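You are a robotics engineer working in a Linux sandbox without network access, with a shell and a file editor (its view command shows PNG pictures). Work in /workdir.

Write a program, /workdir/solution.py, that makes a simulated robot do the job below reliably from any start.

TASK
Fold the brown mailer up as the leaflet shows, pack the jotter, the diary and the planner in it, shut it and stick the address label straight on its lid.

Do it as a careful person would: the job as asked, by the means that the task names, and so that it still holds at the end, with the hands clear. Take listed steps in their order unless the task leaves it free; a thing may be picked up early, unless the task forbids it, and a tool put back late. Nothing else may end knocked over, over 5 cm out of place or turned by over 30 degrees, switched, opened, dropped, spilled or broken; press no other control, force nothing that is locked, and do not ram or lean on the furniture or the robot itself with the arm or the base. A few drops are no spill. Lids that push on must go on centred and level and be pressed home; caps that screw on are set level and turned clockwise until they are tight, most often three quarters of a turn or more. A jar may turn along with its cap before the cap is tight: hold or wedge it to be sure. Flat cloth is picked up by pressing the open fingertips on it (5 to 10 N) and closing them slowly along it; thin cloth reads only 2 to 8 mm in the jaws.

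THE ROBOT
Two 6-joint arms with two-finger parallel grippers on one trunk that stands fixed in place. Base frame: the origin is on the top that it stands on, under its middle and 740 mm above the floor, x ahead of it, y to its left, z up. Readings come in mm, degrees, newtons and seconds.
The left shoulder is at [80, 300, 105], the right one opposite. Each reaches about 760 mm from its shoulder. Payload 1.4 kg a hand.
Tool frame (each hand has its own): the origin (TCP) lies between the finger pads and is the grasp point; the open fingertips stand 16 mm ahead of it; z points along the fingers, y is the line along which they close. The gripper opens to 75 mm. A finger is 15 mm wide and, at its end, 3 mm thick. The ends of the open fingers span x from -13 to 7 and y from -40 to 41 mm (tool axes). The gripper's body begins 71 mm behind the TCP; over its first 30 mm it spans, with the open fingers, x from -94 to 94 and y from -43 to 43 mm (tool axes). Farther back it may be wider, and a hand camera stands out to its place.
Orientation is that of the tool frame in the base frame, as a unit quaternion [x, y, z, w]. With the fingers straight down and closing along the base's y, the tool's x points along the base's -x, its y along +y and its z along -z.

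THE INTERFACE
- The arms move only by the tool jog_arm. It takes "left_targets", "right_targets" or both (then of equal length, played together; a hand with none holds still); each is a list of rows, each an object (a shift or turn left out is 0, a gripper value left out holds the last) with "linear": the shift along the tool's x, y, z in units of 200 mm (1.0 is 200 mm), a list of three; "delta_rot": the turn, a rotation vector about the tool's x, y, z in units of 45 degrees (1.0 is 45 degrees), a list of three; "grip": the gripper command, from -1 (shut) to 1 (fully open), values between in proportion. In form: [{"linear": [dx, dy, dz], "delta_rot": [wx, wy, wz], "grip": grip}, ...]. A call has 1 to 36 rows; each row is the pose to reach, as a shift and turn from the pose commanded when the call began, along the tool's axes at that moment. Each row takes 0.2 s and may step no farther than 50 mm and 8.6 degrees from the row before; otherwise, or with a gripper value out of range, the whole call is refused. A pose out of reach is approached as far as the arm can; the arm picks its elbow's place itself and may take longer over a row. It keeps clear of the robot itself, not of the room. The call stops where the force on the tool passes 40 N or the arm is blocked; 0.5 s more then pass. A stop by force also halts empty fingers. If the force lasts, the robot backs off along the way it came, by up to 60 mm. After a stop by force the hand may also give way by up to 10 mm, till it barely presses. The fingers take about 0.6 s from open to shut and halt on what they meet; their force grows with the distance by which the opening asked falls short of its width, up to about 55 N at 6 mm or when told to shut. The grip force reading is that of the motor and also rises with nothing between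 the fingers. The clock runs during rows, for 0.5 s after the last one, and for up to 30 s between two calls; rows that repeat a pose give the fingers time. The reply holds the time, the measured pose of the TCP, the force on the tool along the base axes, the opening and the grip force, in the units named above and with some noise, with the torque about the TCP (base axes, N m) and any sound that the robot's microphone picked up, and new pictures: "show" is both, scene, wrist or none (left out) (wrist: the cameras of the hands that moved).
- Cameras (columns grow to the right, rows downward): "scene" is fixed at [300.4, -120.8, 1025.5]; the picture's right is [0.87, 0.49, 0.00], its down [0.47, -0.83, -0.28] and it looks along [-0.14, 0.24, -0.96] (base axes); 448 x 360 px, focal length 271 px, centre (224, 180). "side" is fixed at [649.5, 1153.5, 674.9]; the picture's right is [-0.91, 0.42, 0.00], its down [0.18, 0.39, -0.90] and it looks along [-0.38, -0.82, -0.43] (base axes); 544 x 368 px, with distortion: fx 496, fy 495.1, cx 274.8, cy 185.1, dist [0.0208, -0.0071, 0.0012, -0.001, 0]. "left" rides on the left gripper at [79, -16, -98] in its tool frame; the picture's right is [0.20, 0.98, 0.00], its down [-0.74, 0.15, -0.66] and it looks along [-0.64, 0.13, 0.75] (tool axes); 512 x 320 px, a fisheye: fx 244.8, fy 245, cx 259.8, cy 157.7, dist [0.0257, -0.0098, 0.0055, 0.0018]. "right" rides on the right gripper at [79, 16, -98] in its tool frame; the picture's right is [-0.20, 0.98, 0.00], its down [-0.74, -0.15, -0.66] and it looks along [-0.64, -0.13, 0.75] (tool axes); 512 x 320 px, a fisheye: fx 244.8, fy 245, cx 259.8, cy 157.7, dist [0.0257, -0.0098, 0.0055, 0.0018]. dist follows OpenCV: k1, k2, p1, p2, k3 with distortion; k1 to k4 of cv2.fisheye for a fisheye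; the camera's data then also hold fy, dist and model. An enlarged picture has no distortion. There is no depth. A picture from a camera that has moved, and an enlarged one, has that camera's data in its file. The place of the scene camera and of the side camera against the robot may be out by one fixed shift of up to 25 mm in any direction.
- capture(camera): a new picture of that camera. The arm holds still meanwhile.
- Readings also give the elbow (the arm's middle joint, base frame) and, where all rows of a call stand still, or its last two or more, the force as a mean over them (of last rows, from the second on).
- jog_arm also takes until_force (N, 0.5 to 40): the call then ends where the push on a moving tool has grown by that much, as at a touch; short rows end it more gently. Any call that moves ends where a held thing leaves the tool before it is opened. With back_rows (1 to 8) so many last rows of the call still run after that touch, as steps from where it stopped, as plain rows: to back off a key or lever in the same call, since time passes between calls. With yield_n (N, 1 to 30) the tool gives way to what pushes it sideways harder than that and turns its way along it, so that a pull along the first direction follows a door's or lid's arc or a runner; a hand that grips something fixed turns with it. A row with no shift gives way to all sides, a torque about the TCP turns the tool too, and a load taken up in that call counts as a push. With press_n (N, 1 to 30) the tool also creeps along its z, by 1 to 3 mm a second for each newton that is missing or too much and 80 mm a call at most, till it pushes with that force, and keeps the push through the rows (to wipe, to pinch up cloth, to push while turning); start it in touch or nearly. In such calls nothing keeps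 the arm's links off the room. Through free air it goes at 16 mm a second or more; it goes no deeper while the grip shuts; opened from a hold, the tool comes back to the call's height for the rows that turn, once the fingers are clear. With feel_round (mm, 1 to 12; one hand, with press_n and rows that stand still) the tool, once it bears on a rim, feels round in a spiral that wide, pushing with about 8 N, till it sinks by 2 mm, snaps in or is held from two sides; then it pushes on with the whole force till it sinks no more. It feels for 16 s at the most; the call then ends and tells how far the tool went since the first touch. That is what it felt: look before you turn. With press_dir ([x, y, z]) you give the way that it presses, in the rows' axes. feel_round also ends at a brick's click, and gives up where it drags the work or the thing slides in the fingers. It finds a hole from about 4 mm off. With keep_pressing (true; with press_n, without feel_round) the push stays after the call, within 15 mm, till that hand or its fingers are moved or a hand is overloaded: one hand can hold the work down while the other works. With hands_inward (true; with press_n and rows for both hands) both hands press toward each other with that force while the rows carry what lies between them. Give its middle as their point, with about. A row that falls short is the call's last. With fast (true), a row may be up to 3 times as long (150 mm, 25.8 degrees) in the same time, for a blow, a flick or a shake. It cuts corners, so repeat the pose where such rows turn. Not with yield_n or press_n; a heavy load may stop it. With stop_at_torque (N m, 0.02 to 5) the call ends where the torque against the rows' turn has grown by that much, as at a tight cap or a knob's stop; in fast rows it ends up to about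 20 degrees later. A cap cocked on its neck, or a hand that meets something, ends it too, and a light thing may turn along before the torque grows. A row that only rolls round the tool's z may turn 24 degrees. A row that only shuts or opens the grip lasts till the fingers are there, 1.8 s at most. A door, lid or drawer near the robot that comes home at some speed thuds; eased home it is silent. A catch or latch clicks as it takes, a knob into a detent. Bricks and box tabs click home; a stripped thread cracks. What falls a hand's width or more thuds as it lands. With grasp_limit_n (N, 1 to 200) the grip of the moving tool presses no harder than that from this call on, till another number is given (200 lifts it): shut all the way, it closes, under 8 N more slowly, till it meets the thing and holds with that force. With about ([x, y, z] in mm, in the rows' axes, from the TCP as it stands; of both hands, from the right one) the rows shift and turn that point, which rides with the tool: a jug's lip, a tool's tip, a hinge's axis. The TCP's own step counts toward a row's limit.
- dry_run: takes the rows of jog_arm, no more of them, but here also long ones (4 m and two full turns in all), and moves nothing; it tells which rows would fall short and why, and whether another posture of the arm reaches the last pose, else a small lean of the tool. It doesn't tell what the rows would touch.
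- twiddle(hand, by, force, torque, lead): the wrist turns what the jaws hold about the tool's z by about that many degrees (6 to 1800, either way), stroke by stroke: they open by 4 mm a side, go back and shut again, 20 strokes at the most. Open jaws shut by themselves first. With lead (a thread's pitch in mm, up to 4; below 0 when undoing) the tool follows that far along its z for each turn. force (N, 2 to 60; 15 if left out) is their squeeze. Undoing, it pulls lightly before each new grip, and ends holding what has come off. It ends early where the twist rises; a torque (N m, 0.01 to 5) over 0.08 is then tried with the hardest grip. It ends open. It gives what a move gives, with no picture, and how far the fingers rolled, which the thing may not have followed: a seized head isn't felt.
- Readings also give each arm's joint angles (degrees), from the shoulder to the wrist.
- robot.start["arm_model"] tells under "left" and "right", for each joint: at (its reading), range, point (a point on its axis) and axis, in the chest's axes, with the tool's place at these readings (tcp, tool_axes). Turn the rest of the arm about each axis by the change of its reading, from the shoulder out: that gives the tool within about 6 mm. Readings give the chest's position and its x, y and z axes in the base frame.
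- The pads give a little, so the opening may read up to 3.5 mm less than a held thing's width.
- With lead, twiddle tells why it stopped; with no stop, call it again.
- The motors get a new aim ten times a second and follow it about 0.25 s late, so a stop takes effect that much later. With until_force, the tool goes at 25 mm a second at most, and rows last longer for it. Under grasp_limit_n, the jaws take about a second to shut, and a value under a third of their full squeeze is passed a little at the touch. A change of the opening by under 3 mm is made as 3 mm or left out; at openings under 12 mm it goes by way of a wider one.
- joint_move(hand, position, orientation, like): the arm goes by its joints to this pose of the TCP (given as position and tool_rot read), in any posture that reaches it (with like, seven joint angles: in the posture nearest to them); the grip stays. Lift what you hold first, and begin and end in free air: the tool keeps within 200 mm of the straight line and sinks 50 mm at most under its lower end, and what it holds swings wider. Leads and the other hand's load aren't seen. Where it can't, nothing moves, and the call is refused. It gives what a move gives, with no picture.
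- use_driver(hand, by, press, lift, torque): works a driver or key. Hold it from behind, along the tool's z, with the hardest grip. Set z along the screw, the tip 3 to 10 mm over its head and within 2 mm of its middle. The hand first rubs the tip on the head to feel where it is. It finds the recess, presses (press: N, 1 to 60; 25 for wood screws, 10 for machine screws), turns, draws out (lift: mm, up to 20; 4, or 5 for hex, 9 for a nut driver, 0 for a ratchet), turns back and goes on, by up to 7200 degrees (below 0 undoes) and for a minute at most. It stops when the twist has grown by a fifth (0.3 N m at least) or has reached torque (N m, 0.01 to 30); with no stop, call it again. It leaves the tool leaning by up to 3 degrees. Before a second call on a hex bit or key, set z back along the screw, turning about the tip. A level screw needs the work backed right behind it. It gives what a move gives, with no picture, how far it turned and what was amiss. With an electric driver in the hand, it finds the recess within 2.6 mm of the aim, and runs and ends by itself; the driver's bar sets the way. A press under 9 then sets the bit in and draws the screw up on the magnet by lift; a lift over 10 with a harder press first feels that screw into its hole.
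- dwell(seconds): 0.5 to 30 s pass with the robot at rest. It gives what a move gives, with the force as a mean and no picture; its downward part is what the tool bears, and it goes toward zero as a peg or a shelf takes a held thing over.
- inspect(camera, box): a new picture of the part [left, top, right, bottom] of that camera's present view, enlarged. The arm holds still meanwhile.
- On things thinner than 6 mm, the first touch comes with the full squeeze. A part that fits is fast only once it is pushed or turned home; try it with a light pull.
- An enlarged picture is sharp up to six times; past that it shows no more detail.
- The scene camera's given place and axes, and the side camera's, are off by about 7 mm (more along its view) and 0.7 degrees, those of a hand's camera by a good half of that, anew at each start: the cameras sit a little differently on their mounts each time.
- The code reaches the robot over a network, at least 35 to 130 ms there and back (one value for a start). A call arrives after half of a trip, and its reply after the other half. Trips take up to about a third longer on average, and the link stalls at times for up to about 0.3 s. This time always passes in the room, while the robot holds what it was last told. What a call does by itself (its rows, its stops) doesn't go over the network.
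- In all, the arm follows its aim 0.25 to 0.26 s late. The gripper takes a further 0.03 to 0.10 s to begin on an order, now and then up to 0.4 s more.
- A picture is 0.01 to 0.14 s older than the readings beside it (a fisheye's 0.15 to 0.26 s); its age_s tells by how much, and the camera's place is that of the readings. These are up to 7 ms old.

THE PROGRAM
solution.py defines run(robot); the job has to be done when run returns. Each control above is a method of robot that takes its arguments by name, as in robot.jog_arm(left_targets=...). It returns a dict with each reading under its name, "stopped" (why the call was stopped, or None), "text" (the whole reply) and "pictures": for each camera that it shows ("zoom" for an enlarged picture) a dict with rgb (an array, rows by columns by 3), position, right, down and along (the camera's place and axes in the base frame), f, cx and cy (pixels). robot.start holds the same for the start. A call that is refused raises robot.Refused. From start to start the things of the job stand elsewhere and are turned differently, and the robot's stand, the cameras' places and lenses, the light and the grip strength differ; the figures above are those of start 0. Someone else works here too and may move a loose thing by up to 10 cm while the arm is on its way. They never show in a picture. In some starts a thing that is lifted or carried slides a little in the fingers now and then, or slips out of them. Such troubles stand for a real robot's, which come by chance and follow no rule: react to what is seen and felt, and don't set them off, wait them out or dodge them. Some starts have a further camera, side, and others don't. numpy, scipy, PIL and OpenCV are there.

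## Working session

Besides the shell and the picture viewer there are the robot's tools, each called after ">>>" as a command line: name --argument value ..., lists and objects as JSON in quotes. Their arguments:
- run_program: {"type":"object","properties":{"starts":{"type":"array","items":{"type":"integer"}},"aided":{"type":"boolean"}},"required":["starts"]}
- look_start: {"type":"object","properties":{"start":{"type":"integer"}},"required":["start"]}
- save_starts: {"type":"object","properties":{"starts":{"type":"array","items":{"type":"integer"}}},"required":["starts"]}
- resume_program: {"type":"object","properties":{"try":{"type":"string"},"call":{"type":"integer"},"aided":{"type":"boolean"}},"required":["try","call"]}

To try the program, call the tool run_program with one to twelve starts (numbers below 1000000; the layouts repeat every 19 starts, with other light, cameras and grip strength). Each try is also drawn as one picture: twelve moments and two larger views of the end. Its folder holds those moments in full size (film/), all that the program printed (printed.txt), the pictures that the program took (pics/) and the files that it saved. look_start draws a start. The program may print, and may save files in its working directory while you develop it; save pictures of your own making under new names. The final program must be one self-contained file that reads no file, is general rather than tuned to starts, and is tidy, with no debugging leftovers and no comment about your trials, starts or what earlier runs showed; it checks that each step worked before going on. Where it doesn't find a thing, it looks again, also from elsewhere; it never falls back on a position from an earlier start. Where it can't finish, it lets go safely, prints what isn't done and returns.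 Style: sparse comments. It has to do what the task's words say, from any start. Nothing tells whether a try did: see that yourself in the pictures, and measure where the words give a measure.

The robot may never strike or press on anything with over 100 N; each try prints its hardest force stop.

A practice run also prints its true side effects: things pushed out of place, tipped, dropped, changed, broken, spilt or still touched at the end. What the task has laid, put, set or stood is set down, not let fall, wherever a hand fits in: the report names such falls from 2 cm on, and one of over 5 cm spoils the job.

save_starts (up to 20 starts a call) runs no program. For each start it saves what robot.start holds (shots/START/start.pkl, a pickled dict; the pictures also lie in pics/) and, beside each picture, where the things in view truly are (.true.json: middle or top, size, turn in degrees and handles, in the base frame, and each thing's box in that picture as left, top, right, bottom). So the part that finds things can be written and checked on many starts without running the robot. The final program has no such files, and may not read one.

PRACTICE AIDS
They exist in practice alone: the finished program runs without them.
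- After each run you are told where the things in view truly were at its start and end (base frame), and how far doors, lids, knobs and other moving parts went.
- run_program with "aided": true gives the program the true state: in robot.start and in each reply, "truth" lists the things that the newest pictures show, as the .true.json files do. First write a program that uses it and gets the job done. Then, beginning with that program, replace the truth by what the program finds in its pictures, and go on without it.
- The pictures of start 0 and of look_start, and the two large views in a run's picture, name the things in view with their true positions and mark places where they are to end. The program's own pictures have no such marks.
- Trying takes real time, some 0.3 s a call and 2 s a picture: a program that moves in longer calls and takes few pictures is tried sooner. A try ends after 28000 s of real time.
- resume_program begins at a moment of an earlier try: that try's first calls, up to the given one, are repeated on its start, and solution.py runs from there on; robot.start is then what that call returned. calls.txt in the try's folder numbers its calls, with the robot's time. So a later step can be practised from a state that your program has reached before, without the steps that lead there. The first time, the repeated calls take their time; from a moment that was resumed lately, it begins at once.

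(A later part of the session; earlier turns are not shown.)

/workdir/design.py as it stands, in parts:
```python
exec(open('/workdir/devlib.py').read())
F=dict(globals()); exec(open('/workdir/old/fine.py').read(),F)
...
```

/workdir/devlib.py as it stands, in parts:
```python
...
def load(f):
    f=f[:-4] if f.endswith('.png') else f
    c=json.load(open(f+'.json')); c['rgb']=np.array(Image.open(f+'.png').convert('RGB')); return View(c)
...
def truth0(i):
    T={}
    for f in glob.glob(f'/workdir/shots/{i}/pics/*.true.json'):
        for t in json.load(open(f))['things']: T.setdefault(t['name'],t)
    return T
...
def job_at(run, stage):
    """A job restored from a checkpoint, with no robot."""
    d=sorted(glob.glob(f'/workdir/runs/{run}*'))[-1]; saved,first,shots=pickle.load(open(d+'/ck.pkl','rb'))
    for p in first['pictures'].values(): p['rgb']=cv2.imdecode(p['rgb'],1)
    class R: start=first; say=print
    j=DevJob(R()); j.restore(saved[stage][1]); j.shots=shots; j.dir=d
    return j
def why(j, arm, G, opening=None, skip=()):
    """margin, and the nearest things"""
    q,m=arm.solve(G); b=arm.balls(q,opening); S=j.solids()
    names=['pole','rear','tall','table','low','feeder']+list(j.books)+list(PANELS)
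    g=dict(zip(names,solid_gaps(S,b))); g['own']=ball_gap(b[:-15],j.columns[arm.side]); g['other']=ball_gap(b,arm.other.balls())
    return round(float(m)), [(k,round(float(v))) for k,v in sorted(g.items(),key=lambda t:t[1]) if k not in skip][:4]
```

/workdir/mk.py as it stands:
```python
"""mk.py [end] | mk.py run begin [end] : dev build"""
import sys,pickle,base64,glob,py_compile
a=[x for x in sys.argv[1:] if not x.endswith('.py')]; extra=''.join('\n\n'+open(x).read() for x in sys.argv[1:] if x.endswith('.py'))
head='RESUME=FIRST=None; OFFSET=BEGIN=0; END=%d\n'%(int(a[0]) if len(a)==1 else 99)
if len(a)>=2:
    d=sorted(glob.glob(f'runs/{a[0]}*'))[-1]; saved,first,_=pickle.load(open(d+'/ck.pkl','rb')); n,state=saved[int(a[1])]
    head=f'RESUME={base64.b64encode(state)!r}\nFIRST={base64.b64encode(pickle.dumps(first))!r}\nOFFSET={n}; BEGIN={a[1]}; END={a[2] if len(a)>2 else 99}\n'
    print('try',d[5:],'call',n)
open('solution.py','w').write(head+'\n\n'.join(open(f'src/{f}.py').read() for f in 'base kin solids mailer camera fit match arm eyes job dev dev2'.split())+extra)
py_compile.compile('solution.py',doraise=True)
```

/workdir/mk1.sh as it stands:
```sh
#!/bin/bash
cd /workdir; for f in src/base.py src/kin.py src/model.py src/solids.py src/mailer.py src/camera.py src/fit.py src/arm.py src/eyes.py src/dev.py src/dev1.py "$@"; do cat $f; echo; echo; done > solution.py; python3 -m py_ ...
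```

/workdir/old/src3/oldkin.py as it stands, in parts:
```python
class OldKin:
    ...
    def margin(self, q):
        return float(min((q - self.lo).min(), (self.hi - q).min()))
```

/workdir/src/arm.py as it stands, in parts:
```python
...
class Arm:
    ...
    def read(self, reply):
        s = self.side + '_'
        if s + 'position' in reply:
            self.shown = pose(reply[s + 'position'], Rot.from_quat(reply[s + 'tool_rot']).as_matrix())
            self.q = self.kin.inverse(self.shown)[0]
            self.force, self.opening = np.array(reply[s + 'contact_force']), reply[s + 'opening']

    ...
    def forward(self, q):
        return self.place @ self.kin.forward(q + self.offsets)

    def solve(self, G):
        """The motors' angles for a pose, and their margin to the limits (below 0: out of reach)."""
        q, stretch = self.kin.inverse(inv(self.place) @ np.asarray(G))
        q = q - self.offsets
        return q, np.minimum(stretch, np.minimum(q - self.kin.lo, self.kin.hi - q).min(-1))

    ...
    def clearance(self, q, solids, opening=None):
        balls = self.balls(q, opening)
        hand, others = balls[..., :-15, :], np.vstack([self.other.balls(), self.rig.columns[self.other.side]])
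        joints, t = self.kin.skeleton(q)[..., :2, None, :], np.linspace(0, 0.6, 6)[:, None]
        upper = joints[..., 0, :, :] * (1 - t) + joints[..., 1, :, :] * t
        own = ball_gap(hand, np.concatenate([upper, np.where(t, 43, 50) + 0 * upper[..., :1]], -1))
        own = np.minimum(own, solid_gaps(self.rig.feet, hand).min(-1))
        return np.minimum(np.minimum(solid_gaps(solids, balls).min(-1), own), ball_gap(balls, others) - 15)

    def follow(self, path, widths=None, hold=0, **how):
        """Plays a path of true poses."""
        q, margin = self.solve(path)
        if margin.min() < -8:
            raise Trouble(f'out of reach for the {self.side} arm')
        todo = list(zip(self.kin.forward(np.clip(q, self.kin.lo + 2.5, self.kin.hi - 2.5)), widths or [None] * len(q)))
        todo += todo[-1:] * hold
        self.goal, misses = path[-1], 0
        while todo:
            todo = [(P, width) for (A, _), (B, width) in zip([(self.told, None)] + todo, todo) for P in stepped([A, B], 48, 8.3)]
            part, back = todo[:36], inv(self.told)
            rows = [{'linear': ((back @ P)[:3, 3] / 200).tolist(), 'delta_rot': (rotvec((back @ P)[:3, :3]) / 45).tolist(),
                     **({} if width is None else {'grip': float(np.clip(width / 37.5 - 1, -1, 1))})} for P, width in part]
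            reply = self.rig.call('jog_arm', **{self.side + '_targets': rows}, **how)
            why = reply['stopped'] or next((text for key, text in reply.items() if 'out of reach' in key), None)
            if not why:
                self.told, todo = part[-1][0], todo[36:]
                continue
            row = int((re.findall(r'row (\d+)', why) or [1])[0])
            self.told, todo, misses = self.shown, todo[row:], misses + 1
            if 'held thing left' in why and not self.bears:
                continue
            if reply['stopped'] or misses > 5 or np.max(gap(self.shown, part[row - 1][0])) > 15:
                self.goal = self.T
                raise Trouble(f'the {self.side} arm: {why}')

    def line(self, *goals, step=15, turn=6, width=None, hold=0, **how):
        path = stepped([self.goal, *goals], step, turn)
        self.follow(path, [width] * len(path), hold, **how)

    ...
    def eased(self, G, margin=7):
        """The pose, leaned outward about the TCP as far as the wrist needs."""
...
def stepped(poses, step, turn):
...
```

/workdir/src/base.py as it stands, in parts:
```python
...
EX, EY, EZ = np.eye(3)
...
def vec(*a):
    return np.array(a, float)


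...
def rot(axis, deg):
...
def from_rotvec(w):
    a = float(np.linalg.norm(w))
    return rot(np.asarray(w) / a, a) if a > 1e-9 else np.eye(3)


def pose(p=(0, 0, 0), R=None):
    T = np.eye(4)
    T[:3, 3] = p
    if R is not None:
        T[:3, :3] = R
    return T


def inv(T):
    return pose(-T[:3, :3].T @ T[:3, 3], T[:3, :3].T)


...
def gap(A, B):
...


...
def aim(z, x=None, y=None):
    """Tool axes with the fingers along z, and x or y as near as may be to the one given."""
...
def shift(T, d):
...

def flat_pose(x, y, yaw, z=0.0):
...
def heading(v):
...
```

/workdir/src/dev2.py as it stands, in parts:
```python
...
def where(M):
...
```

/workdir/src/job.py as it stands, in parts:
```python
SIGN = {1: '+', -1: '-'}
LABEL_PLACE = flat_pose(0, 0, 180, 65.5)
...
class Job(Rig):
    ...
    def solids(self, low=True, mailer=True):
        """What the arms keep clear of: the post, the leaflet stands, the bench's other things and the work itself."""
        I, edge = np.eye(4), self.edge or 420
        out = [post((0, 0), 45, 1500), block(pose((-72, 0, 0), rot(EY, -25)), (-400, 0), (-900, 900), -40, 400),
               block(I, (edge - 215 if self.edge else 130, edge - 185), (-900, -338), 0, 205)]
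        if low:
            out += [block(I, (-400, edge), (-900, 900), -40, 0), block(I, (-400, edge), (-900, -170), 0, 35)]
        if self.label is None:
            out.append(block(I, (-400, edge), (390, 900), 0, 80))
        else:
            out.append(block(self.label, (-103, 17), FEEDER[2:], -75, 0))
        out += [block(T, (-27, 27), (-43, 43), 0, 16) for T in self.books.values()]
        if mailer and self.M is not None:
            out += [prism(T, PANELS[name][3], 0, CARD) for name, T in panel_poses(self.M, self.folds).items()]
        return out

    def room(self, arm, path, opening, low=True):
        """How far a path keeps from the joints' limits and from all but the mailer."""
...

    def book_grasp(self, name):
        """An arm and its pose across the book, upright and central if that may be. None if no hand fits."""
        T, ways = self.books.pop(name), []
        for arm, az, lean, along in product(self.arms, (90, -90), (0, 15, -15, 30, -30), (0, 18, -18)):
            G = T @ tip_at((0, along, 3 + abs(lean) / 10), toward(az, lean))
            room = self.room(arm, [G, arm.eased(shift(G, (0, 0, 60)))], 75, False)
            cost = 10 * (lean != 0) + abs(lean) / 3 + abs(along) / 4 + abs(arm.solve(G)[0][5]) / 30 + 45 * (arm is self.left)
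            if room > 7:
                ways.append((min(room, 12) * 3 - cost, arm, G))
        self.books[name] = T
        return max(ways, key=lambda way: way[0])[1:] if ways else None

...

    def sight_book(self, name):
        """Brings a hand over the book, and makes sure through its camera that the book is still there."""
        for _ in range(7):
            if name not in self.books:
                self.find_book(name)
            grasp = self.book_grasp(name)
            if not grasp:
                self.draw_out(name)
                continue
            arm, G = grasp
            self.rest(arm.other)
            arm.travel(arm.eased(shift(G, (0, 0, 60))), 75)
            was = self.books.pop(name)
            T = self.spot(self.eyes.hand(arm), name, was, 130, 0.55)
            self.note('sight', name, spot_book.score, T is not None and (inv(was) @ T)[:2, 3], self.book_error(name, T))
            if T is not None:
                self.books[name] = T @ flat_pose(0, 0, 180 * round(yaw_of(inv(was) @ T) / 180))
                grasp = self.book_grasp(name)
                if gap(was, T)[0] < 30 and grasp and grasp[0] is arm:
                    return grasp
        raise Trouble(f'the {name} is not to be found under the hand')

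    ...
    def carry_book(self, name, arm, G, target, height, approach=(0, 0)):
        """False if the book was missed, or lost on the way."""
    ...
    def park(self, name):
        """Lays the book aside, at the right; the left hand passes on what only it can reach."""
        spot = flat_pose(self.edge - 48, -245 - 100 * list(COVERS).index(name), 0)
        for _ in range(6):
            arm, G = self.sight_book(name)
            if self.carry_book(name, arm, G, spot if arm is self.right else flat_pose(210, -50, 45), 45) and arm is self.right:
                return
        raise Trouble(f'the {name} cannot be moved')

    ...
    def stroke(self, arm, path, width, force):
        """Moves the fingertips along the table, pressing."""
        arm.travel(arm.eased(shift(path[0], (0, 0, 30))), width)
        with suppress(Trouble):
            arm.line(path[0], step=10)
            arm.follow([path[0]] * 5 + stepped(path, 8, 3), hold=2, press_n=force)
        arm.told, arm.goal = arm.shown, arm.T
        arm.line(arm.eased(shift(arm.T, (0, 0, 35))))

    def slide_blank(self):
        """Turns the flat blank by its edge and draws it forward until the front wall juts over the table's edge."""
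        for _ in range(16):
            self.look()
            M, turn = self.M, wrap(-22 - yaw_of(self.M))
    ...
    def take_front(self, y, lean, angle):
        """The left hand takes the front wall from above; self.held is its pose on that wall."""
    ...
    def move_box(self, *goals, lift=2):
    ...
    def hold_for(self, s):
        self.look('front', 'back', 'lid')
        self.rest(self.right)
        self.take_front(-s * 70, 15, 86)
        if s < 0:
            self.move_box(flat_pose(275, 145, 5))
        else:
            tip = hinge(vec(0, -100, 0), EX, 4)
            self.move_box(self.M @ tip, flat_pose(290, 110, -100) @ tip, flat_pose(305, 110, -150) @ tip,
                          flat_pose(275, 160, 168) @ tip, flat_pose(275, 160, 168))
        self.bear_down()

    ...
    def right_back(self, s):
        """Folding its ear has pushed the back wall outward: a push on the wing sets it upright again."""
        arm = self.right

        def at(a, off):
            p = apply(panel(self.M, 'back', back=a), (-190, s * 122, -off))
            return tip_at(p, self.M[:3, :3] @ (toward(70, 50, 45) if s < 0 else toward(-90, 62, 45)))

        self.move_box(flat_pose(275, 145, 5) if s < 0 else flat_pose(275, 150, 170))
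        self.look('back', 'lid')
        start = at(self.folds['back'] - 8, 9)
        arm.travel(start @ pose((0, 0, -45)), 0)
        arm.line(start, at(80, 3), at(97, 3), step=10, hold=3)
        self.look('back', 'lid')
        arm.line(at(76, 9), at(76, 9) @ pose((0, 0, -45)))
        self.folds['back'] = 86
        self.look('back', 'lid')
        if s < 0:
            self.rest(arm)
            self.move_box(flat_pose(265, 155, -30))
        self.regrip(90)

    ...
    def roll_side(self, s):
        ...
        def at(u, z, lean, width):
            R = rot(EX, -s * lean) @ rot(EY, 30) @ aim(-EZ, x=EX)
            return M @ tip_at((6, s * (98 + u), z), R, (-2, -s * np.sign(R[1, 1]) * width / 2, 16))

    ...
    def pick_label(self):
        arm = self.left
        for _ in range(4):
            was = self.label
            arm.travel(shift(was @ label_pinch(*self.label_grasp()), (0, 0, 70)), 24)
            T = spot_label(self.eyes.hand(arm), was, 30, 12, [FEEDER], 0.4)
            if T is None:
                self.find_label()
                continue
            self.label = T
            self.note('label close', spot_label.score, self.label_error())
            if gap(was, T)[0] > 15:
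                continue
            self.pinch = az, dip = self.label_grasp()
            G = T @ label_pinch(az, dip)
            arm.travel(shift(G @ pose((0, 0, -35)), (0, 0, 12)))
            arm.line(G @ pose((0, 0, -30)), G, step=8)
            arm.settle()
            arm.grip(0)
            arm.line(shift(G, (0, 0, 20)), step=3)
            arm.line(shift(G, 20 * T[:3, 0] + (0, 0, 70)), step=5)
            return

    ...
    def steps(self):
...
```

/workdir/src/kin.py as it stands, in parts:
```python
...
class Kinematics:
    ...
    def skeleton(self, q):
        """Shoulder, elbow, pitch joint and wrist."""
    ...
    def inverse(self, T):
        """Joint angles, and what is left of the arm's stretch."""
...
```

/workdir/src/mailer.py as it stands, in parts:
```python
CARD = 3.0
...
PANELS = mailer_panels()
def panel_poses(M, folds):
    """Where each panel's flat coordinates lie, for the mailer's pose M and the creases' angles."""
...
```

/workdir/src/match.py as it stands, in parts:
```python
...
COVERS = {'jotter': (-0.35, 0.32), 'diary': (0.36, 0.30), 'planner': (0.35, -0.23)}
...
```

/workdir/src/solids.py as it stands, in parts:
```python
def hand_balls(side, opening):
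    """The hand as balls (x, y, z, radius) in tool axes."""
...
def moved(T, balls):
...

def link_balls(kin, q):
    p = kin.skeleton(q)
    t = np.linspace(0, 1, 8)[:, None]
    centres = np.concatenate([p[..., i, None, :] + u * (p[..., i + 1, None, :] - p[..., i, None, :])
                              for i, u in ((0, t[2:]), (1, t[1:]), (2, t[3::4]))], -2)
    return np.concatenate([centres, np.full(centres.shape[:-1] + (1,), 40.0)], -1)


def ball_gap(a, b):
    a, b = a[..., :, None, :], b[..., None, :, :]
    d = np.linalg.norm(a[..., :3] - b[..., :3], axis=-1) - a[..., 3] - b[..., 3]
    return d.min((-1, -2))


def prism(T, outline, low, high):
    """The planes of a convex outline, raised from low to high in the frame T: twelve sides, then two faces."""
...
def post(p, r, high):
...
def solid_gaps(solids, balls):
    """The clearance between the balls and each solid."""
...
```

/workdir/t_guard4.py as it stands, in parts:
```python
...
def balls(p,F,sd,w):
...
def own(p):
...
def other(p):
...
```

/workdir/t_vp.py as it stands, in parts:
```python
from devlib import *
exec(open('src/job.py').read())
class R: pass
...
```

```bash
cd /workdir && cat > t_guard5.py <<'EOF'
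c=own(p0); B=balls(p0,F,sd,75)
rows=[]
for i in np.where(lab<0)[0]:
    if c[i,:,:3].min()>15:
        b=c[i,:,3].argmin(); rows.append((B[i,b,2],c[i,b,3]+45,b,heading(B[i,b])))
rows=np.array(rows)
for z0,z1 in ((0,40),(40,70),(70,100),(100,130),(130,160),(160,200),(200,300)):
    r=rows[(rows[:,0]>=z0)&(rows[:,0]<z1)]
    if len(r): print(z0,len(r),np.percentile(r[:,1],[10,50,90,100]).round(), [ (int(x[2]),int(x[3])) for x in r[np.argsort(-r[:,1])[:4]]])
EOF
cat t_guard4.py t_guard5.py | python3 -
```

```text
blocked [-6.9  1.3  4.2  8.4 11.8] free [-72.3 -44.5 -35.3  -2.6]
blocked [-25.2   2.5   8.7  20.   49.9] free [-58.1 -43.7 -39.5 -29. ]
0 1 [46. 46. 46. 46.] [(0, -51)]
70 19 [19. 25. 37. 42.] [(22, -28), (11, 17), (25, -28), (22, -18)]
100 66 [ 7. 23. 35. 44.] [(25, -43), (22, 53), (22, 16), (22, 7)]
130 89 [-4.  5. 23. 44.] [(17, 113), (22, -19), (30, 83), (31, -93)]
160 74 [-13.   4.  23.  35.] [(31, -149), (31, 138), (30, 54), (30, 38)]
200 33 [-18.   3.  20.  30.] [(30, 100), (42, 4), (33, 27), (43, -9)]
```

```bash
cd /workdir && python3 - <<'EOF'
s=open('src/solids.py').read()
old=s[s.index("def link_balls("):s.index("def ball_gap(")]
new='''def link_balls(kin, q):
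    """The arm as sixteen balls; the last is the motor that stands out from the wrist."""
    p, t = kin.skeleton(q), np.linspace(0, 1, 8)[:, None]
    across = np.cross(EZ, p[..., :1, :] - kin.foot) / kin.shoulder.real
    centres = [p[..., i, None, :] + u * (p[..., i + 1, None, :] - p[..., i, None, :]) for i, u in ((0, t[2:]), (1, t[1:]), (2, t[3::4]))]
    centres = np.concatenate(centres + [p[..., 3:, :] + 0.65 * np.cross(p[..., 3:, :] - p[..., 2:3, :], across)], -2)
    return np.concatenate([centres, np.full(centres.shape[:-1] + (1,), 40.0)], -1)


'''
open('src/solids.py','w').write(s.replace(old,new))
s=open('src/arm.py').read()
s=s.replace("balls[..., :-15, :]","balls[..., :-16, :]")
s=s.replace("np.max(gap(self.shown, part[row - 1][0])) > 15:","np.max(gap(self.shown, part[row - 1][0])) > (15 if todo else 7):")
open('src/arm.py','w').write(s)
s=open('src/job.py').read()
s=s.replace("out = [post((0, 0), 45, 1500), ","out = [post((0, 0), 30, 1500), post((0, 0), 48, 100), ")
open('src/job.py','w').write(s)
s=open('devlib.py').read()
s=s.replace("['pole','rear'","['pole','polefoot','rear'").replace("b[:-15]","b[:-16]")
s+='''
def part(b): return ['tip','fin','fin','wedge','fin2','wedge','wedge'][b%7] if b<14 else 'body%d'%((b-14)//4) if b<26 else ['m1','m2','m3','stalk','stalk','cam'][b-26] if b<32 else 'up' if b<38 else 'fore' if b<45 else ['link3','wrist','swing'][b-45]
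def pairs(a,b,n=4):
    d=np.linalg.norm(a[:,None,:3]-b[None,:,:3],axis=-1)-a[:,None,3]-b[None,:,3]; out={}
    for k in np.argsort(d.ravel())[:200]:
        i,j=np.unravel_index(k,d.shape); out.setdefault((part(i),part(j)),round(d[i,j]))
    return list(out.items())[:n]
def read_balls(j,arm,r):
    arm.read(r); return np.vstack([moved(arm.shown,hand_balls(arm.side,arm.opening)),link_balls(arm.kin,arm.q)])
'''
open('devlib.py','w').write(s)
EOF
cat > t_x.py <<'EOF'
from devlib import *
j=job_at('062_start13',11); L=pickle.load(open(j.dir+'/log.pkl','rb'))
print(j.left.offsets,j.right.offsets,j.left.place[:3,3],j.right.place[:3,3])
for n in (199,200,201,202,203):
    r=L[n][2]; a=read_balls(j,j.right,r); b=read_balls(j,j.left,r); print(n,pairs(a,b),'true',pairs(j.right.balls(),j.left.balls(),2))
print(j.left.T, j.right.T, j.left.q, j.right.q)
EOF
python3 - < t_x.py; ls runs/062_start13/film
```

```text
[-0.3  1.   0.6  2.6  1.4 -1.7] [-0.4  1.  -0.   0.6 -2.7 -6.7] [13.6 -2.2 -2.2] [ 5.4  1.6 -0.7]
199 [(('tip', 'body0'), 76), (('fin', 'body0'), 81), (('tip', 'wedge'), 87), (('fin', 'wedge'), 94)] true [(('tip', 'body0'), 80), (('fin', 'body0'), 86)]
200 [(('swing', 'm2'), 28), (('swing', 'wrist'), 29), (('swing', 'body0'), 29), (('body1', 'body0'), 32)] true [(('swing', 'wrist'), 30), (('swing', 'body0'), 31)]
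201 [(('swing', 'm2'), 30), (('swing', 'body0'), 30), (('swing', 'wrist'), 31), (('swing', 'm1'), 33)] true [(('swing', 'wrist'), 31), (('swing', 'body0'), 32)]
202 [(('swing', 'm2'), 30), (('swing', 'body0'), 30), (('swing', 'wrist'), 31), (('swing', 'm1'), 33)] true [(('swing', 'wrist'), 31), (('swing', 'body0'), 32)]
203 [(('swing', 'body0'), 27), (('swing', 'm2'), 33), (('swing', 'm1'), 34), (('swing', 'wrist'), 36)] true [(('swing', 'body0'), 29), (('swing', 'wrist'), 37)]
[[  0.5   0.9  -0.1 348. ]
 [  0.9  -0.5  -0.2 186.9]
 [ -0.3   0.   -1.   47. ]
 [  0.    0.    0.    1. ]] [[  0.8  -0.5  -0.5 231.8]
 [ -0.4  -0.9   0.2  63.2]
 [ -0.5  -0.   -0.9  37.4]
 [  0.    0.    0.    1. ]] [ 22.3   8.4 111.2  58.9  73.9 -94.9] [ 58.6  30.3  85.4  65.4  61.6 -88.1]
00_0s.png
01_28s.png
02_54s.png
03_83s.png
04_115s.png
05_140s.png
06_177s.png
07_227s.png
08_298s.png
09_400s.png
10_481s.png
11_586s.png
```

```bash
cd /workdir && cat > t_gaps.py <<'EOF'
from devlib import *
import re
def gaps(run):
    d=sorted(glob.glob(f'runs/{run}*'))[-1]; saved,first,_=pickle.load(open(d+'/ck.pkl','rb')); j=job_at(run,min(saved))
    L=pickle.load(open(d+'/log.pkl','rb')); off=saved[min(saved)][0]; st=sorted((v[0],k) for k,v in saved.items()); best={}
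    for n in range(1,len(L)):
        name,kw,r=L[n]
        if name!='jog_arm': continue
        prev=next(L[k][2] for k in range(n-1,-1,-1) if 'left_position' in L[k][2])
        for a in j.arms: a.read(prev)
        arm=j.left if 'left_targets' in kw else j.right; o=read_balls(j,arm.other,prev)
        stage=max(k for c,k in st if c<n+off)
        for row in kw[arm.side+'_targets']:
            T=arm.shown@pose(np.array(row['linear'])*200,from_rotvec(np.array(row['delta_rot'])*45)); q=arm.kin.inverse(T)[0]
            b=np.vstack([moved(T,hand_balls(arm.side,(row['grip']+1)*37.5 if 'grip' in row else arm.opening)),link_balls(arm.kin,q)])
            g=ball_gap(b,o)
            if g<best.get(stage,(99,))[0]: best[stage]=(g,n+off,arm.side[0],pairs(b,o,3))
    for k,v in sorted(best.items()): print(run,k,v[1:])
for r in sys.argv[1:]: gaps(r)
EOF
python3 - 062_start13 042 045 050 052 056 < t_gaps.py 2>&1 | cut -c1-150
```

```text
062_start13 0 (31, 'r', [(('cam', 'up'), 70), (('tip', 'up'), 100), (('fin', 'up'), 101)])
062_start13 7 (157, 'r', [(('body0', 'body0'), 22), (('body0', 'wedge'), 43), (('wedge', 'body0'), 44)])
062_start13 8 (164, 'r', [(('wedge', 'body0'), 38), (('body0', 'body0'), 39), (('wedge', 'wedge'), 53)])
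062_start13 9 (176, 'r', [(('tip', 'body0'), 94), (('fin', 'body0'), 95), (('wedge', 'body0'), 99)])
062_start13 11 (201, 'r', [(('swing', 'body0'), 19), (('swing', 'm2'), 20), (('swing', 'm1'), 22)])
062_start13 12 (212, 'r', [(('body0', 'body0'), 40), (('wedge', 'body0'), 52), (('body0', 'wedge'), 55)])
042 11 (202, 'r', [(('swing', 'body0'), 25), (('swing', 'm1'), 35), (('swing', 'm2'), 36)])
045 12 (211, 'r', [(('body0', 'body0'), 50), (('body1', 'body0'), 58), (('wedge', 'body0'), 59)])
045 13 (226, 'r', [(('body0', 'body0'), 28), (('body1', 'body0'), 42), (('wedge', 'body0'), 50)])
045 14 (236, 'r', [(('wedge', 'body0'), 48), (('body0', 'body0'), 52), (('wedge', 'wedge'), 61)])
045 15 (247, 'r', [(('tip', 'body0'), 93), (('fin', 'body0'), 100), (('tip', 'wedge'), 105)])
045 17 (269, 'r', [(('swing', 'body0'), 31), (('swing', 'm2'), 37), (('swing', 'swing'), 38)])
050 21 (317, 'r', [(('tip', 'up'), 89), (('wedge', 'up'), 94), (('fin', 'up'), 96)])
050 22 (352, 'r', [(('tip', 'body0'), 85), (('fin', 'body0'), 90), (('wedge', 'body0'), 100)])
050 23 (365, 'r', [(('tip', 'body0'), 66), (('fin', 'body0'), 74), (('wedge', 'swing'), 91)])
050 24 (391, 'r', [(('tip', 'cam'), 37), (('fin', 'cam'), 41), (('wedge', 'cam'), 53)])
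050 25 (409, 'r', [(('tip', 'body0'), 37), (('fin', 'body0'), 42), (('tip', 'body1'), 49)])
050 26 (412, 'r', [(('tip', 'body0'), 56), (('fin', 'body0'), 65), (('tip', 'm1'), 77)])
052 22 (351, 'r', [(('tip', 'body0'), 82), (('fin', 'body0'), 88), (('wedge', 'body0'), 98)])
052 23 (376, 'r', [(('tip', 'cam'), 40), (('fin', 'cam'), 44), (('wedge', 'cam'), 56)])
052 24 (396, 'r', [(('tip', 'body0'), 39), (('fin', 'body0'), 44), (('tip', 'body1'), 52)])
052 25 (399, 'r', [(('tip', 'body0'), 57), (('fin', 'body0'), 67), (('tip', 'm1'), 80)])
056 30 (478, 'l', [(('tip', 'fore'), 27), (('fin', 'fore'), 29), (('fin2', 'fore'), 39)])
```

```bash
cd /workdir && cat > t_lean.py <<'EOF'
from devlib import *
def held(y,lean): return pose((104, y, CARD / 2), aim(rot(EZ, 180 + np.sign(y) * lean) @ EX, x=np.sign(y) * EY))
def gaps(run,stages,y,y2,lean):
    d=sorted(glob.glob(f'runs/{run}*'))[-1]; saved,first,_=pickle.load(open(d+'/ck.pkl','rb')); j=job_at(run,min(saved))
    L=pickle.load(open(d+'/log.pkl','rb')); off=saved[min(saved)][0]; st=sorted((v[0],k) for k,v in saved.items()); best={}; marg={}
    X=inv(held(y,15))@held(y2,lean)
    def B(arm,T,w):
        q,s=arm.kin.inverse(T); return np.vstack([moved(T,hand_balls(arm.side,w)),link_balls(arm.kin,q)]),q,min(s,np.minimum(q-arm.kin.lo,arm.kin.hi-q).min())
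    for n in range(1,len(L)):
        name,kw,r=L[n]
        if name!='jog_arm': continue
        stage=max(k for c,k in st if c<n+off)
        if stage not in stages: continue
        prev=next(L[k][2] for k in range(n-1,-1,-1) if 'left_position' in L[k][2])
        for a in j.arms: a.read(prev)
        arm=j.left if 'left_targets' in kw else j.right
        if j.left.opening>8: continue
        for row in kw[arm.side+'_targets']:
            T=arm.shown@pose(np.array(row['linear'])*200,from_rotvec(np.array(row['delta_rot'])*45))
            l,q,m=B(j.left,(T if arm is j.left else j.left.shown)@X,2)
            b,_,_=B(j.right,T if arm is j.right else j.right.shown,(row['grip']+1)*37.5 if 'grip' in row and arm is j.right else j.right.opening)
            g=ball_gap(b,l)
            if g<best.get(stage,(999,))[0]: best[stage]=(g,pairs(b,l,1))
            if m<marg.get(stage,(99,))[0]: marg[stage]=(m,q.round().astype(int).tolist())
    print(run,y2,lean,' | '.join(f"{k}: m{marg[k][0]:.0f}"+(str(marg[k][1]) if marg[k][0]<12 else '')+(f" g{v[0]:.0f}" if v[0]<80 else '') for k,v in sorted(best.items())))
for y2,lean in ((70,15),(70,25),(76,22),(70,32)):
    gaps('062_start13',range(6,12),70,y2,lean)
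    gaps('045',range(12,18),-70,-y2,lean)
EOF
python3 - < t_lean.py 2>&1 | cut -c1-250
```

```text
062_start13 70 15 6: m30 | 7: m33 g22 | 8: m34 g38 | 9: m23 | 10: m14 | 11: m23 g19
045 -70 15 12: m3[48, 19, 98, 72, 102, 115] | 13: m30 g28 | 14: m30 g48 | 15: m29 | 16: m28 | 17: m28 g31
062_start13 70 25 6: m32 | 7: m36 g39 | 8: m36 g53 | 9: m25 | 10: m11[18, 24, 93, 77, 67, -101] | 11: m17 g24
045 -70 25 12: m-3[52, 24, 93, 79, 110, 121] | 13: m28 g43 | 14: m28 g66 | 15: m26 | 16: m27 | 17: m27 g38
062_start13 76 22 6: m31 | 7: m35 g39 | 8: m35 g54 | 9: m24 | 10: m11[19, 24, 93, 77, 70, -100] | 11: m17 g26
045 -76 22 12: m-2[52, 23, 93, 77, 107, 120] | 13: m28 g44 | 14: m28 g66 | 15: m26 | 16: m27 | 17: m27 g40
062_start13 70 32 6: m32 | 7: m37 g51 | 8: m38 g64 | 9: m26 | 10: m8[15, 26, 92, 80, 61, -105] | 11: m11[13, 13, 108, 65, 58, -107] g31
045 -70 32 12: m-8[55, 28, 88, 85, 115, 126] | 13: m20 g55 | 14: m21 g78 | 15: m19 | 16: m26 | 17: m26 g46
```

```bash
cd /workdir && cat > rehearse.py <<'EOF'
"""Plays the choreography with no physics: margins, arm-arm gap, gap to the standing panels."""
from devlib import *
class FakeArm(Arm):
    def follow(self, path, widths=None, hold=0, **how):
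        q,m=self.solve(path); R=self.rig.rec
        for i,(qq,mm) in enumerate(zip(q,m)):
            w=widths[i] if widths and widths[i] is not None else self.opening
            self.opening=max(w,2.2) if self is self.rig.left else w
            b=self.balls(qq); o=self.other.balls()
            def keep(k,v,info):
                if v<R.get(k,(999,))[0]: R[k]=(v,info())
            keep('m'+self.side[0],mm,lambda:qq.round().astype(int).tolist())
            keep('gap',ball_gap(b,o),lambda:pairs(b,o,1)[0][0])
            if self is self.rig.right:
                P=panel_poses(self.rig.M,self.rig.folds); names=['lid','wing+','wing-','tuck','back']
                g=solid_gaps([prism(P[n],PANELS[n][3],0,3) for n in names],b[14:])
                keep('body',g.min(),lambda:names[g.argmin()])
        self.q,self.goal=q[-1],path[-1]
    def travel(self,G,width=None): self.follow([G],[width])
    def settle(self,*a): pass
    def grip(self,w,**k): self.follow([self.goal],[w]); return max(w,2.2)
def rehearse(run,first,last,J=None,offsets=None,show=None,folds={}):
    j=job_at(run,first)
    if J: j.__class__=J
    for a in j.arms: a.__class__=FakeArm
    if offsets is not None:
        for a,o in zip(j.arms,offsets): a.offsets=np.array(o,float)
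    j.look=lambda *a,**k: j.folds.update(folds); j.wait=lambda s: None; j.note=lambda *a: None
    for i,(step,*args) in enumerate(j.steps()):
        if first<=i<=last:
            j.rec={}; step(*args)
            if show is None or i in show: print(i,step.__name__,args,' '.join(f"{k}={v[0]:.0f}"+(str(v[1]) if v[0]<(12 if k[0]=='m' else 45) else '') for k,v in sorted(j.rec.items())).replace("'",""))
    return j
EOF
python3 - <<'EOF'
s=open('/workdir/src/job.py').read()
s=s.replace("self.take_front(-s * 70, 15, 86)","self.take_front(-s * HY, HL, 86)")
s=s.replace("R = rot(EX, -s * lean) @ rot(EY, 30) @ aim(-EZ, x=EX)","R = rot(EX, -s * lean) @ rot(EY, np.interp(lean, (15, 58), (PI, 30))) @ aim(-EZ, x=EX)")
s=s.replace("self.move_box(flat_pose(265, 155, -30))","self.move_box(flat_pose(*RM))")
s=s.replace("SIGN = {","HY, HL, PI, RM = 70, 15, 30, (265, 155, -30)\nSIGN = {")
open('/workdir/src/job.py','w').write(s)
EOF
cat > t_x.py <<'EOF'
import rehearse as r, devlib
for v in ((70,15,30,(265,155,-30)),(74,22,30,(265,155,-30)),(74,22,18,(265,155,-30)),(74,22,18,(265,155,-36)),(74,22,18,(265,155,-20)),(74,22,10,(265,155,-30))):
    devlib.HY,devlib.HL,devlib.PI,devlib.RM=v; print(v)
    r.rehearse('062_start13',6,17,offsets=[[0]*6]*2,show=(7,10,11,12,13,17),folds={'lid':-9})
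EOF
python3 - < t_x.py
```

```text
(70, 15, 30, (265, 155, -30))
7 fold_ear [-1, 'back'] body=14lid gap=28(body0, body0) mr=18
10 right_back [-1] body=30wing- gap=139 ml=19 mr=35
11 roll_side [-1] body=38wing- gap=23(swing, body0) ml=13 mr=7[54, 31, 72, 81, 60, -97]
12 hold_for [1] body=328 gap=209 ml=7[49, 16, 91, 81, 102, 110] mr=35
13 fold_ear [1, 'back'] body=19lid gap=22(body0, body0) mr=9[29, -4, 144, -1, 42, -109]
17 roll_side [1] body=39wing+ gap=21(swing, swing) ml=14 mr=9[55, -31, 166, -15, 98, 76]
(74, 22, 30, (265, 155, -30))
7 fold_ear [-1, 'back'] body=14lid gap=41(body0, body0) mr=18
10 right_back [-1] body=30wing- gap=152 ml=14 mr=35
11 roll_side [-1] body=38wing- gap=29(swing, body0) ml=10[13, 12, 98, 78, 69, -108] mr=7[54, 31, 72, 81, 60, -97]
12 hold_for [1] body=328 gap=202 ml=2[54, 22, 96, 77, 111, 116] mr=35
13 fold_ear [1, 'back'] body=19lid gap=35(body0, body0) mr=9[29, -4, 144, -1, 42, -109]
17 roll_side [1] body=39wing+ gap=34(swing, body0) ml=12 mr=9[55, -31, 166, -15, 98, 76]
(74, 22, 18, (265, 155, -30))
7 fold_ear [-1, 'back'] body=14lid gap=41(body0, body0) mr=18
10 right_back [-1] body=30wing- gap=152 ml=14 mr=35
11 roll_side [-1] body=14wing- gap=36(swing, body0) ml=10[13, 12, 98, 78, 69, -108] mr=9[61, 29, 72, 79, 71, -89]
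12 hold_for [1] body=328 gap=202 ml=2[54, 22, 96, 77, 111, 116] mr=35
13 fold_ear [1, 'back'] body=19lid gap=35(body0, body0) mr=9[29, -4, 144, -1, 42, -109]
17 roll_side [1] body=15lid gap=40(swing, body0) ml=12 mr=9[54, -30, 166, -15, 97, 76]
(74, 22, 18, (265, 155, -36))
7 fold_ear [-1, 'back'] body=14lid gap=41(body0, body0) mr=18
10 right_back [-1] body=30wing- gap=152 ml=9[19, 14, 106, 67, 69, -109] mr=35
11 roll_side [-1] body=14wing- gap=39(swing, body0) ml=6[15, 14, 95, 80, 70, -112] mr=9[70, -32, 166, -13, 74, -80]
12 hold_for [1] body=342 gap=197 ml=7[56, 20, 99, 75, 112, 111] mr=35
13 fold_ear [1, 'back'] body=19lid gap=35(body0, body0) mr=9[29, -4, 144, -1, 42, -109]
17 roll_side [1] body=15lid gap=40(swing, body0) ml=12 mr=9[54, -30, 166, -15, 97, 76]
(74, 22, 18, (265, 155, -20))
7 fold_ear [-1, 'back'] body=14lid gap=41(body0, body0) mr=18
10 right_back [-1] body=30wing- gap=152 ml=22 mr=35
11 roll_side [-1] body=14wing- gap=33(swing, body0) ml=14 mr=2[41, -20, 156, 7, 39, -116]
12 hold_for [1] body=308 gap=188 ml=-5[50, 25, 92, 81, 110, 123] mr=35
13 fold_ear [1, 'back'] body=19lid gap=35(body0, body0) mr=9[29, -4, 144, -1, 42, -109]
17 roll_side [1] body=15lid gap=40(swing, body0) ml=12 mr=9[54, -30, 166, -15, 97, 76]
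(74, 22, 10, (265, 155, -30))
7 fold_ear [-1, 'back'] body=14lid gap=41(body0, body0) mr=18
10 right_back [-1] body=30wing- gap=152 ml=14 mr=35
11 roll_side [-1] body=-2wing- gap=44(swing, body0) ml=10[13, 12, 98, 78, 69, -108] mr=9[66, 29, 71, 79, 79, -84]
12 hold_for [1] body=328 gap=202 ml=2[54, 22, 96, 77, 111, 116] mr=35
13 fold_ear [1, 'back'] body=19lid gap=35(body0, body0) mr=9[29, -4, 144, -1, 42, -109]
17 roll_side [1] body=-1lid gap=48 ml=12 mr=9[53, -30, 166, -15, 96, 75]
```

```bash
cd /workdir && python3 - <<'EOF'
s=open('/workdir/src/job.py').read()
s=s.replace("self.take_front(-s * HY, HL, 86)","self.take_front(78 if s < 0 else -68, 22, 86)")
s=s.replace("(PI, 30))","(19, 30))")
s=s.replace("self.move_box(flat_pose(*RM))","self.move_box(flat_pose(265, 155, -35))")
s=s.replace("HY, HL, PI, RM = 70, 15, 30, (265, 155, -30)\n","")
open('/workdir/src/job.py','w').write(s)
s=open('/workdir/src/arm.py').read()
s=s.replace('''        todo = list(zip(self.kin.forward(np.clip(q, self.kin.lo + 2.5, self.kin.hi - 2.5)), widths or [None] * len(q)))
''','''        for _ in range(4):
            near = self.forward(np.clip(q, self.kin.lo + 3, self.kin.hi - 3))
            near[:, :3, 3] = np.array(path)[:, :3, 3]
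            q = self.solve(near)[0]
        todo = list(zip(self.kin.forward(np.clip(q, self.kin.lo + 2.5, self.kin.hi - 2.5)), widths or [None] * len(q)))
''').replace("if margin.min() < -8:","if margin.min() < -12:")
open('/workdir/src/arm.py','w').write(s)
EOF
cat > t_x.py <<'EOF'
import rehearse as r, devlib
r.rehearse('062_start13',3,18,offsets=[[0]*6]*2,folds={'lid':-9})
r.rehearse('062_start13',17,18,offsets=[[0]*6]*2,folds={'lid':-9}) if 0 else None
EOF
python3 - < t_x.py
```

```text
3 raise_front [] body=72 gap=221 mr=15
4 set_front [] gap=304 ml=5[41, 5, 170, -56, 115, -72]
5 raise_back [] body=5wing- gap=182 ml=7[1, 14, 83, 81, 58, -88] mr=5[67, -26, 170, -38, 90, -103]
6 hold_for [-1] gap=350 ml=13
7 fold_ear [-1, 'back'] body=14lid gap=45(body0, body0) mr=18
8 fold_ear [-1, 'front'] body=26wing- gap=60 mr=43
9 raise_flap [-1] body=31wing- gap=110 ml=23 mr=30
10 right_back [-1] body=30wing- gap=156 ml=10[18, 14, 107, 67, 69, -108] mr=35
11 roll_side [-1] body=17lid gap=40(swing, body0) ml=6[14, 14, 95, 80, 70, -112] mr=9[68, -32, 166, -12, 71, -81]
12 hold_for [1] body=340 gap=203 ml=7[54, 20, 99, 75, 112, 111] mr=35
13 fold_ear [1, 'back'] body=19lid gap=29(body0, body0) mr=9[29, -4, 144, -1, 42, -109]
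14 fold_ear [1, 'front'] body=21wing+ gap=50 mr=36
15 raise_flap [1] body=-1wing+ gap=101 ml=24 mr=30
16 right_back [1] body=33wing+ gap=146 ml=27 mr=40
17 roll_side [1] body=17lid gap=35(swing, body0) ml=13 mr=9[54, -30, 166, -15, 97, 76]
18 set_for_packing [] body=236 gap=302 ml=15 mr=35
```

```bash
cd /workdir && python3 - <<'EOF'
s=open('/workdir/src/job.py').read()
s=s.replace("def book_grasp(self, name):","def book_grasp(self, name, berth):")
s=s.replace('''            if room > 7:
                ways.append((min(room, 12) * 3 - cost, arm, G))''','''            if room > berth:
                ways.append((min(room, 14) * 3 - cost, arm, G))''')
s=s.replace("def sight_book(self, name):","def sight_book(self, name, berth=9):")
s=s.replace("grasp = self.book_grasp(name)","grasp = self.book_grasp(name, berth)")
s=s.replace('''        for _ in range(6):
            arm, G = self.sight_book(name)
            if self.carry_book(name, arm, G, spot''','''        for berth in (9, 9, 15, 15, 15, 15):
            arm, G = self.sight_book(name, berth)
            if self.carry_book(name, arm, G, spot''')
s=s.replace('''        with suppress(Trouble):
            arm.line(path[0], step=10)
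            arm.follow([path[0]] * 5 + stepped(path, 8, 3), hold=2, press_n=force)
        arm.told, arm.goal = arm.shown, arm.T
        arm.line(arm.eased(shift(arm.T, (0, 0, 35))))
''','''        try:
            arm.line(path[0], step=10)
            arm.follow([path[0]] * 5 + stepped(path, 8, 3), hold=2, press_n=force)
            away = vec(0, 0, 35)
        except Trouble:
            away = (path[0] - arm.T)[:3, 3] / 2 + (0, 0, 35)
        arm.told, arm.goal = arm.shown, arm.T
        arm.line(arm.eased(shift(arm.T, away)))
''')
open('/workdir/src/job.py','w').write(s)
EOF
cat > t_bk.py <<'EOF'
from devlib import *
j=job_at('062_start8',1)
j.M=None
for i in range(19):
    T=truth0(i); j.books={n:flat_pose(*T[n]['centre'][:2],T[n]['yaw']) for n in COVERS if n in T}
    j.edge=348 if i in (0,4,8,9,10,15,17,18) else 398
    out=[]
    for n in sorted(j.books,key=lambda n:-j.books[n][0,3]):
        g=j.book_grasp(n,9); B=j.books.pop(n)
        if not g: out.append(f'{n[0]} drag'); continue
        arm,G=g; h=inv(B)@G
        out.append(f"{n[0]} {arm.side[0]} lean{np.degrees(np.arccos(-G[2,2])):.0f} y{h[1,3]:.0f} room{j.room(arm,[G,arm.eased(shift(G,(0,0,60)))],75,False):.0f}")
    print(i,out)
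EOF
python3 - < t_bk.py; python3 mk.py
```

```text
0 ['j r lean0 y2 room14', 'd r lean0 y2 room27', 'p r lean0 y-16 room15']
1 ['j r lean0 y2 room37', 'd r lean0 y2 room41', 'p r lean0 y2 room24']
2 ['j r lean0 y2 room44', 'd r lean0 y2 room42', 'p drag']
3 ['j r lean0 y2 room45', 'd r lean0 y2 room40', 'p drag']
4 ['j r lean0 y2 room14', 'd r lean0 y-16 room22', 'p drag']
5 ['j r lean0 y2 room34', 'd r lean0 y2 room44', 'p r lean0 y2 room22']
6 ['j r lean0 y2 room40', 'd r lean0 y2 room41', 'p drag']
7 ['j r lean0 y2 room37', 'p r lean0 y2 room24', 'd r lean0 y2 room18']
8 ['j r lean0 y2 room20', 'd r lean0 y2 room29', 'p drag']
9 ['j r lean0 y2 room19', 'd r lean0 y2 room26', 'p r lean15 y12 room9']
10 ['j r lean0 y-2 room16', 'd r lean0 y2 room25', 'p r lean0 y-16 room11']
11 ['j r lean0 y2 room42', 'd r lean0 y2 room40', 'p r lean0 y-16 room11']
12 ['j r lean0 y2 room40', 'p r lean0 y2 room28', 'd r lean15 y-20 room28']
13 ['j r lean0 y2 room39', 'd r lean0 y2 room43', 'p r lean0 y-16 room9']
14 ['j r lean0 y2 room44', 'd r lean0 y2 room43', 'p r lean30 y-28 room11']
15 ['j r lean0 y2 room28', 'd r lean0 y-20 room13', 'p r lean15 y-20 room17']
16 ['j r lean0 y2 room45', 'd r lean0 y2 room37', 'p r lean30 y8 room10']
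17 ['j r lean0 y2 room14', 'd r lean0 y-2 room30', 'p r lean0 y-2 room10']
18 ['j r lean0 y2 room13', 'd r lean0 y2 room28', 'p r lean15 y-20 room23']
```

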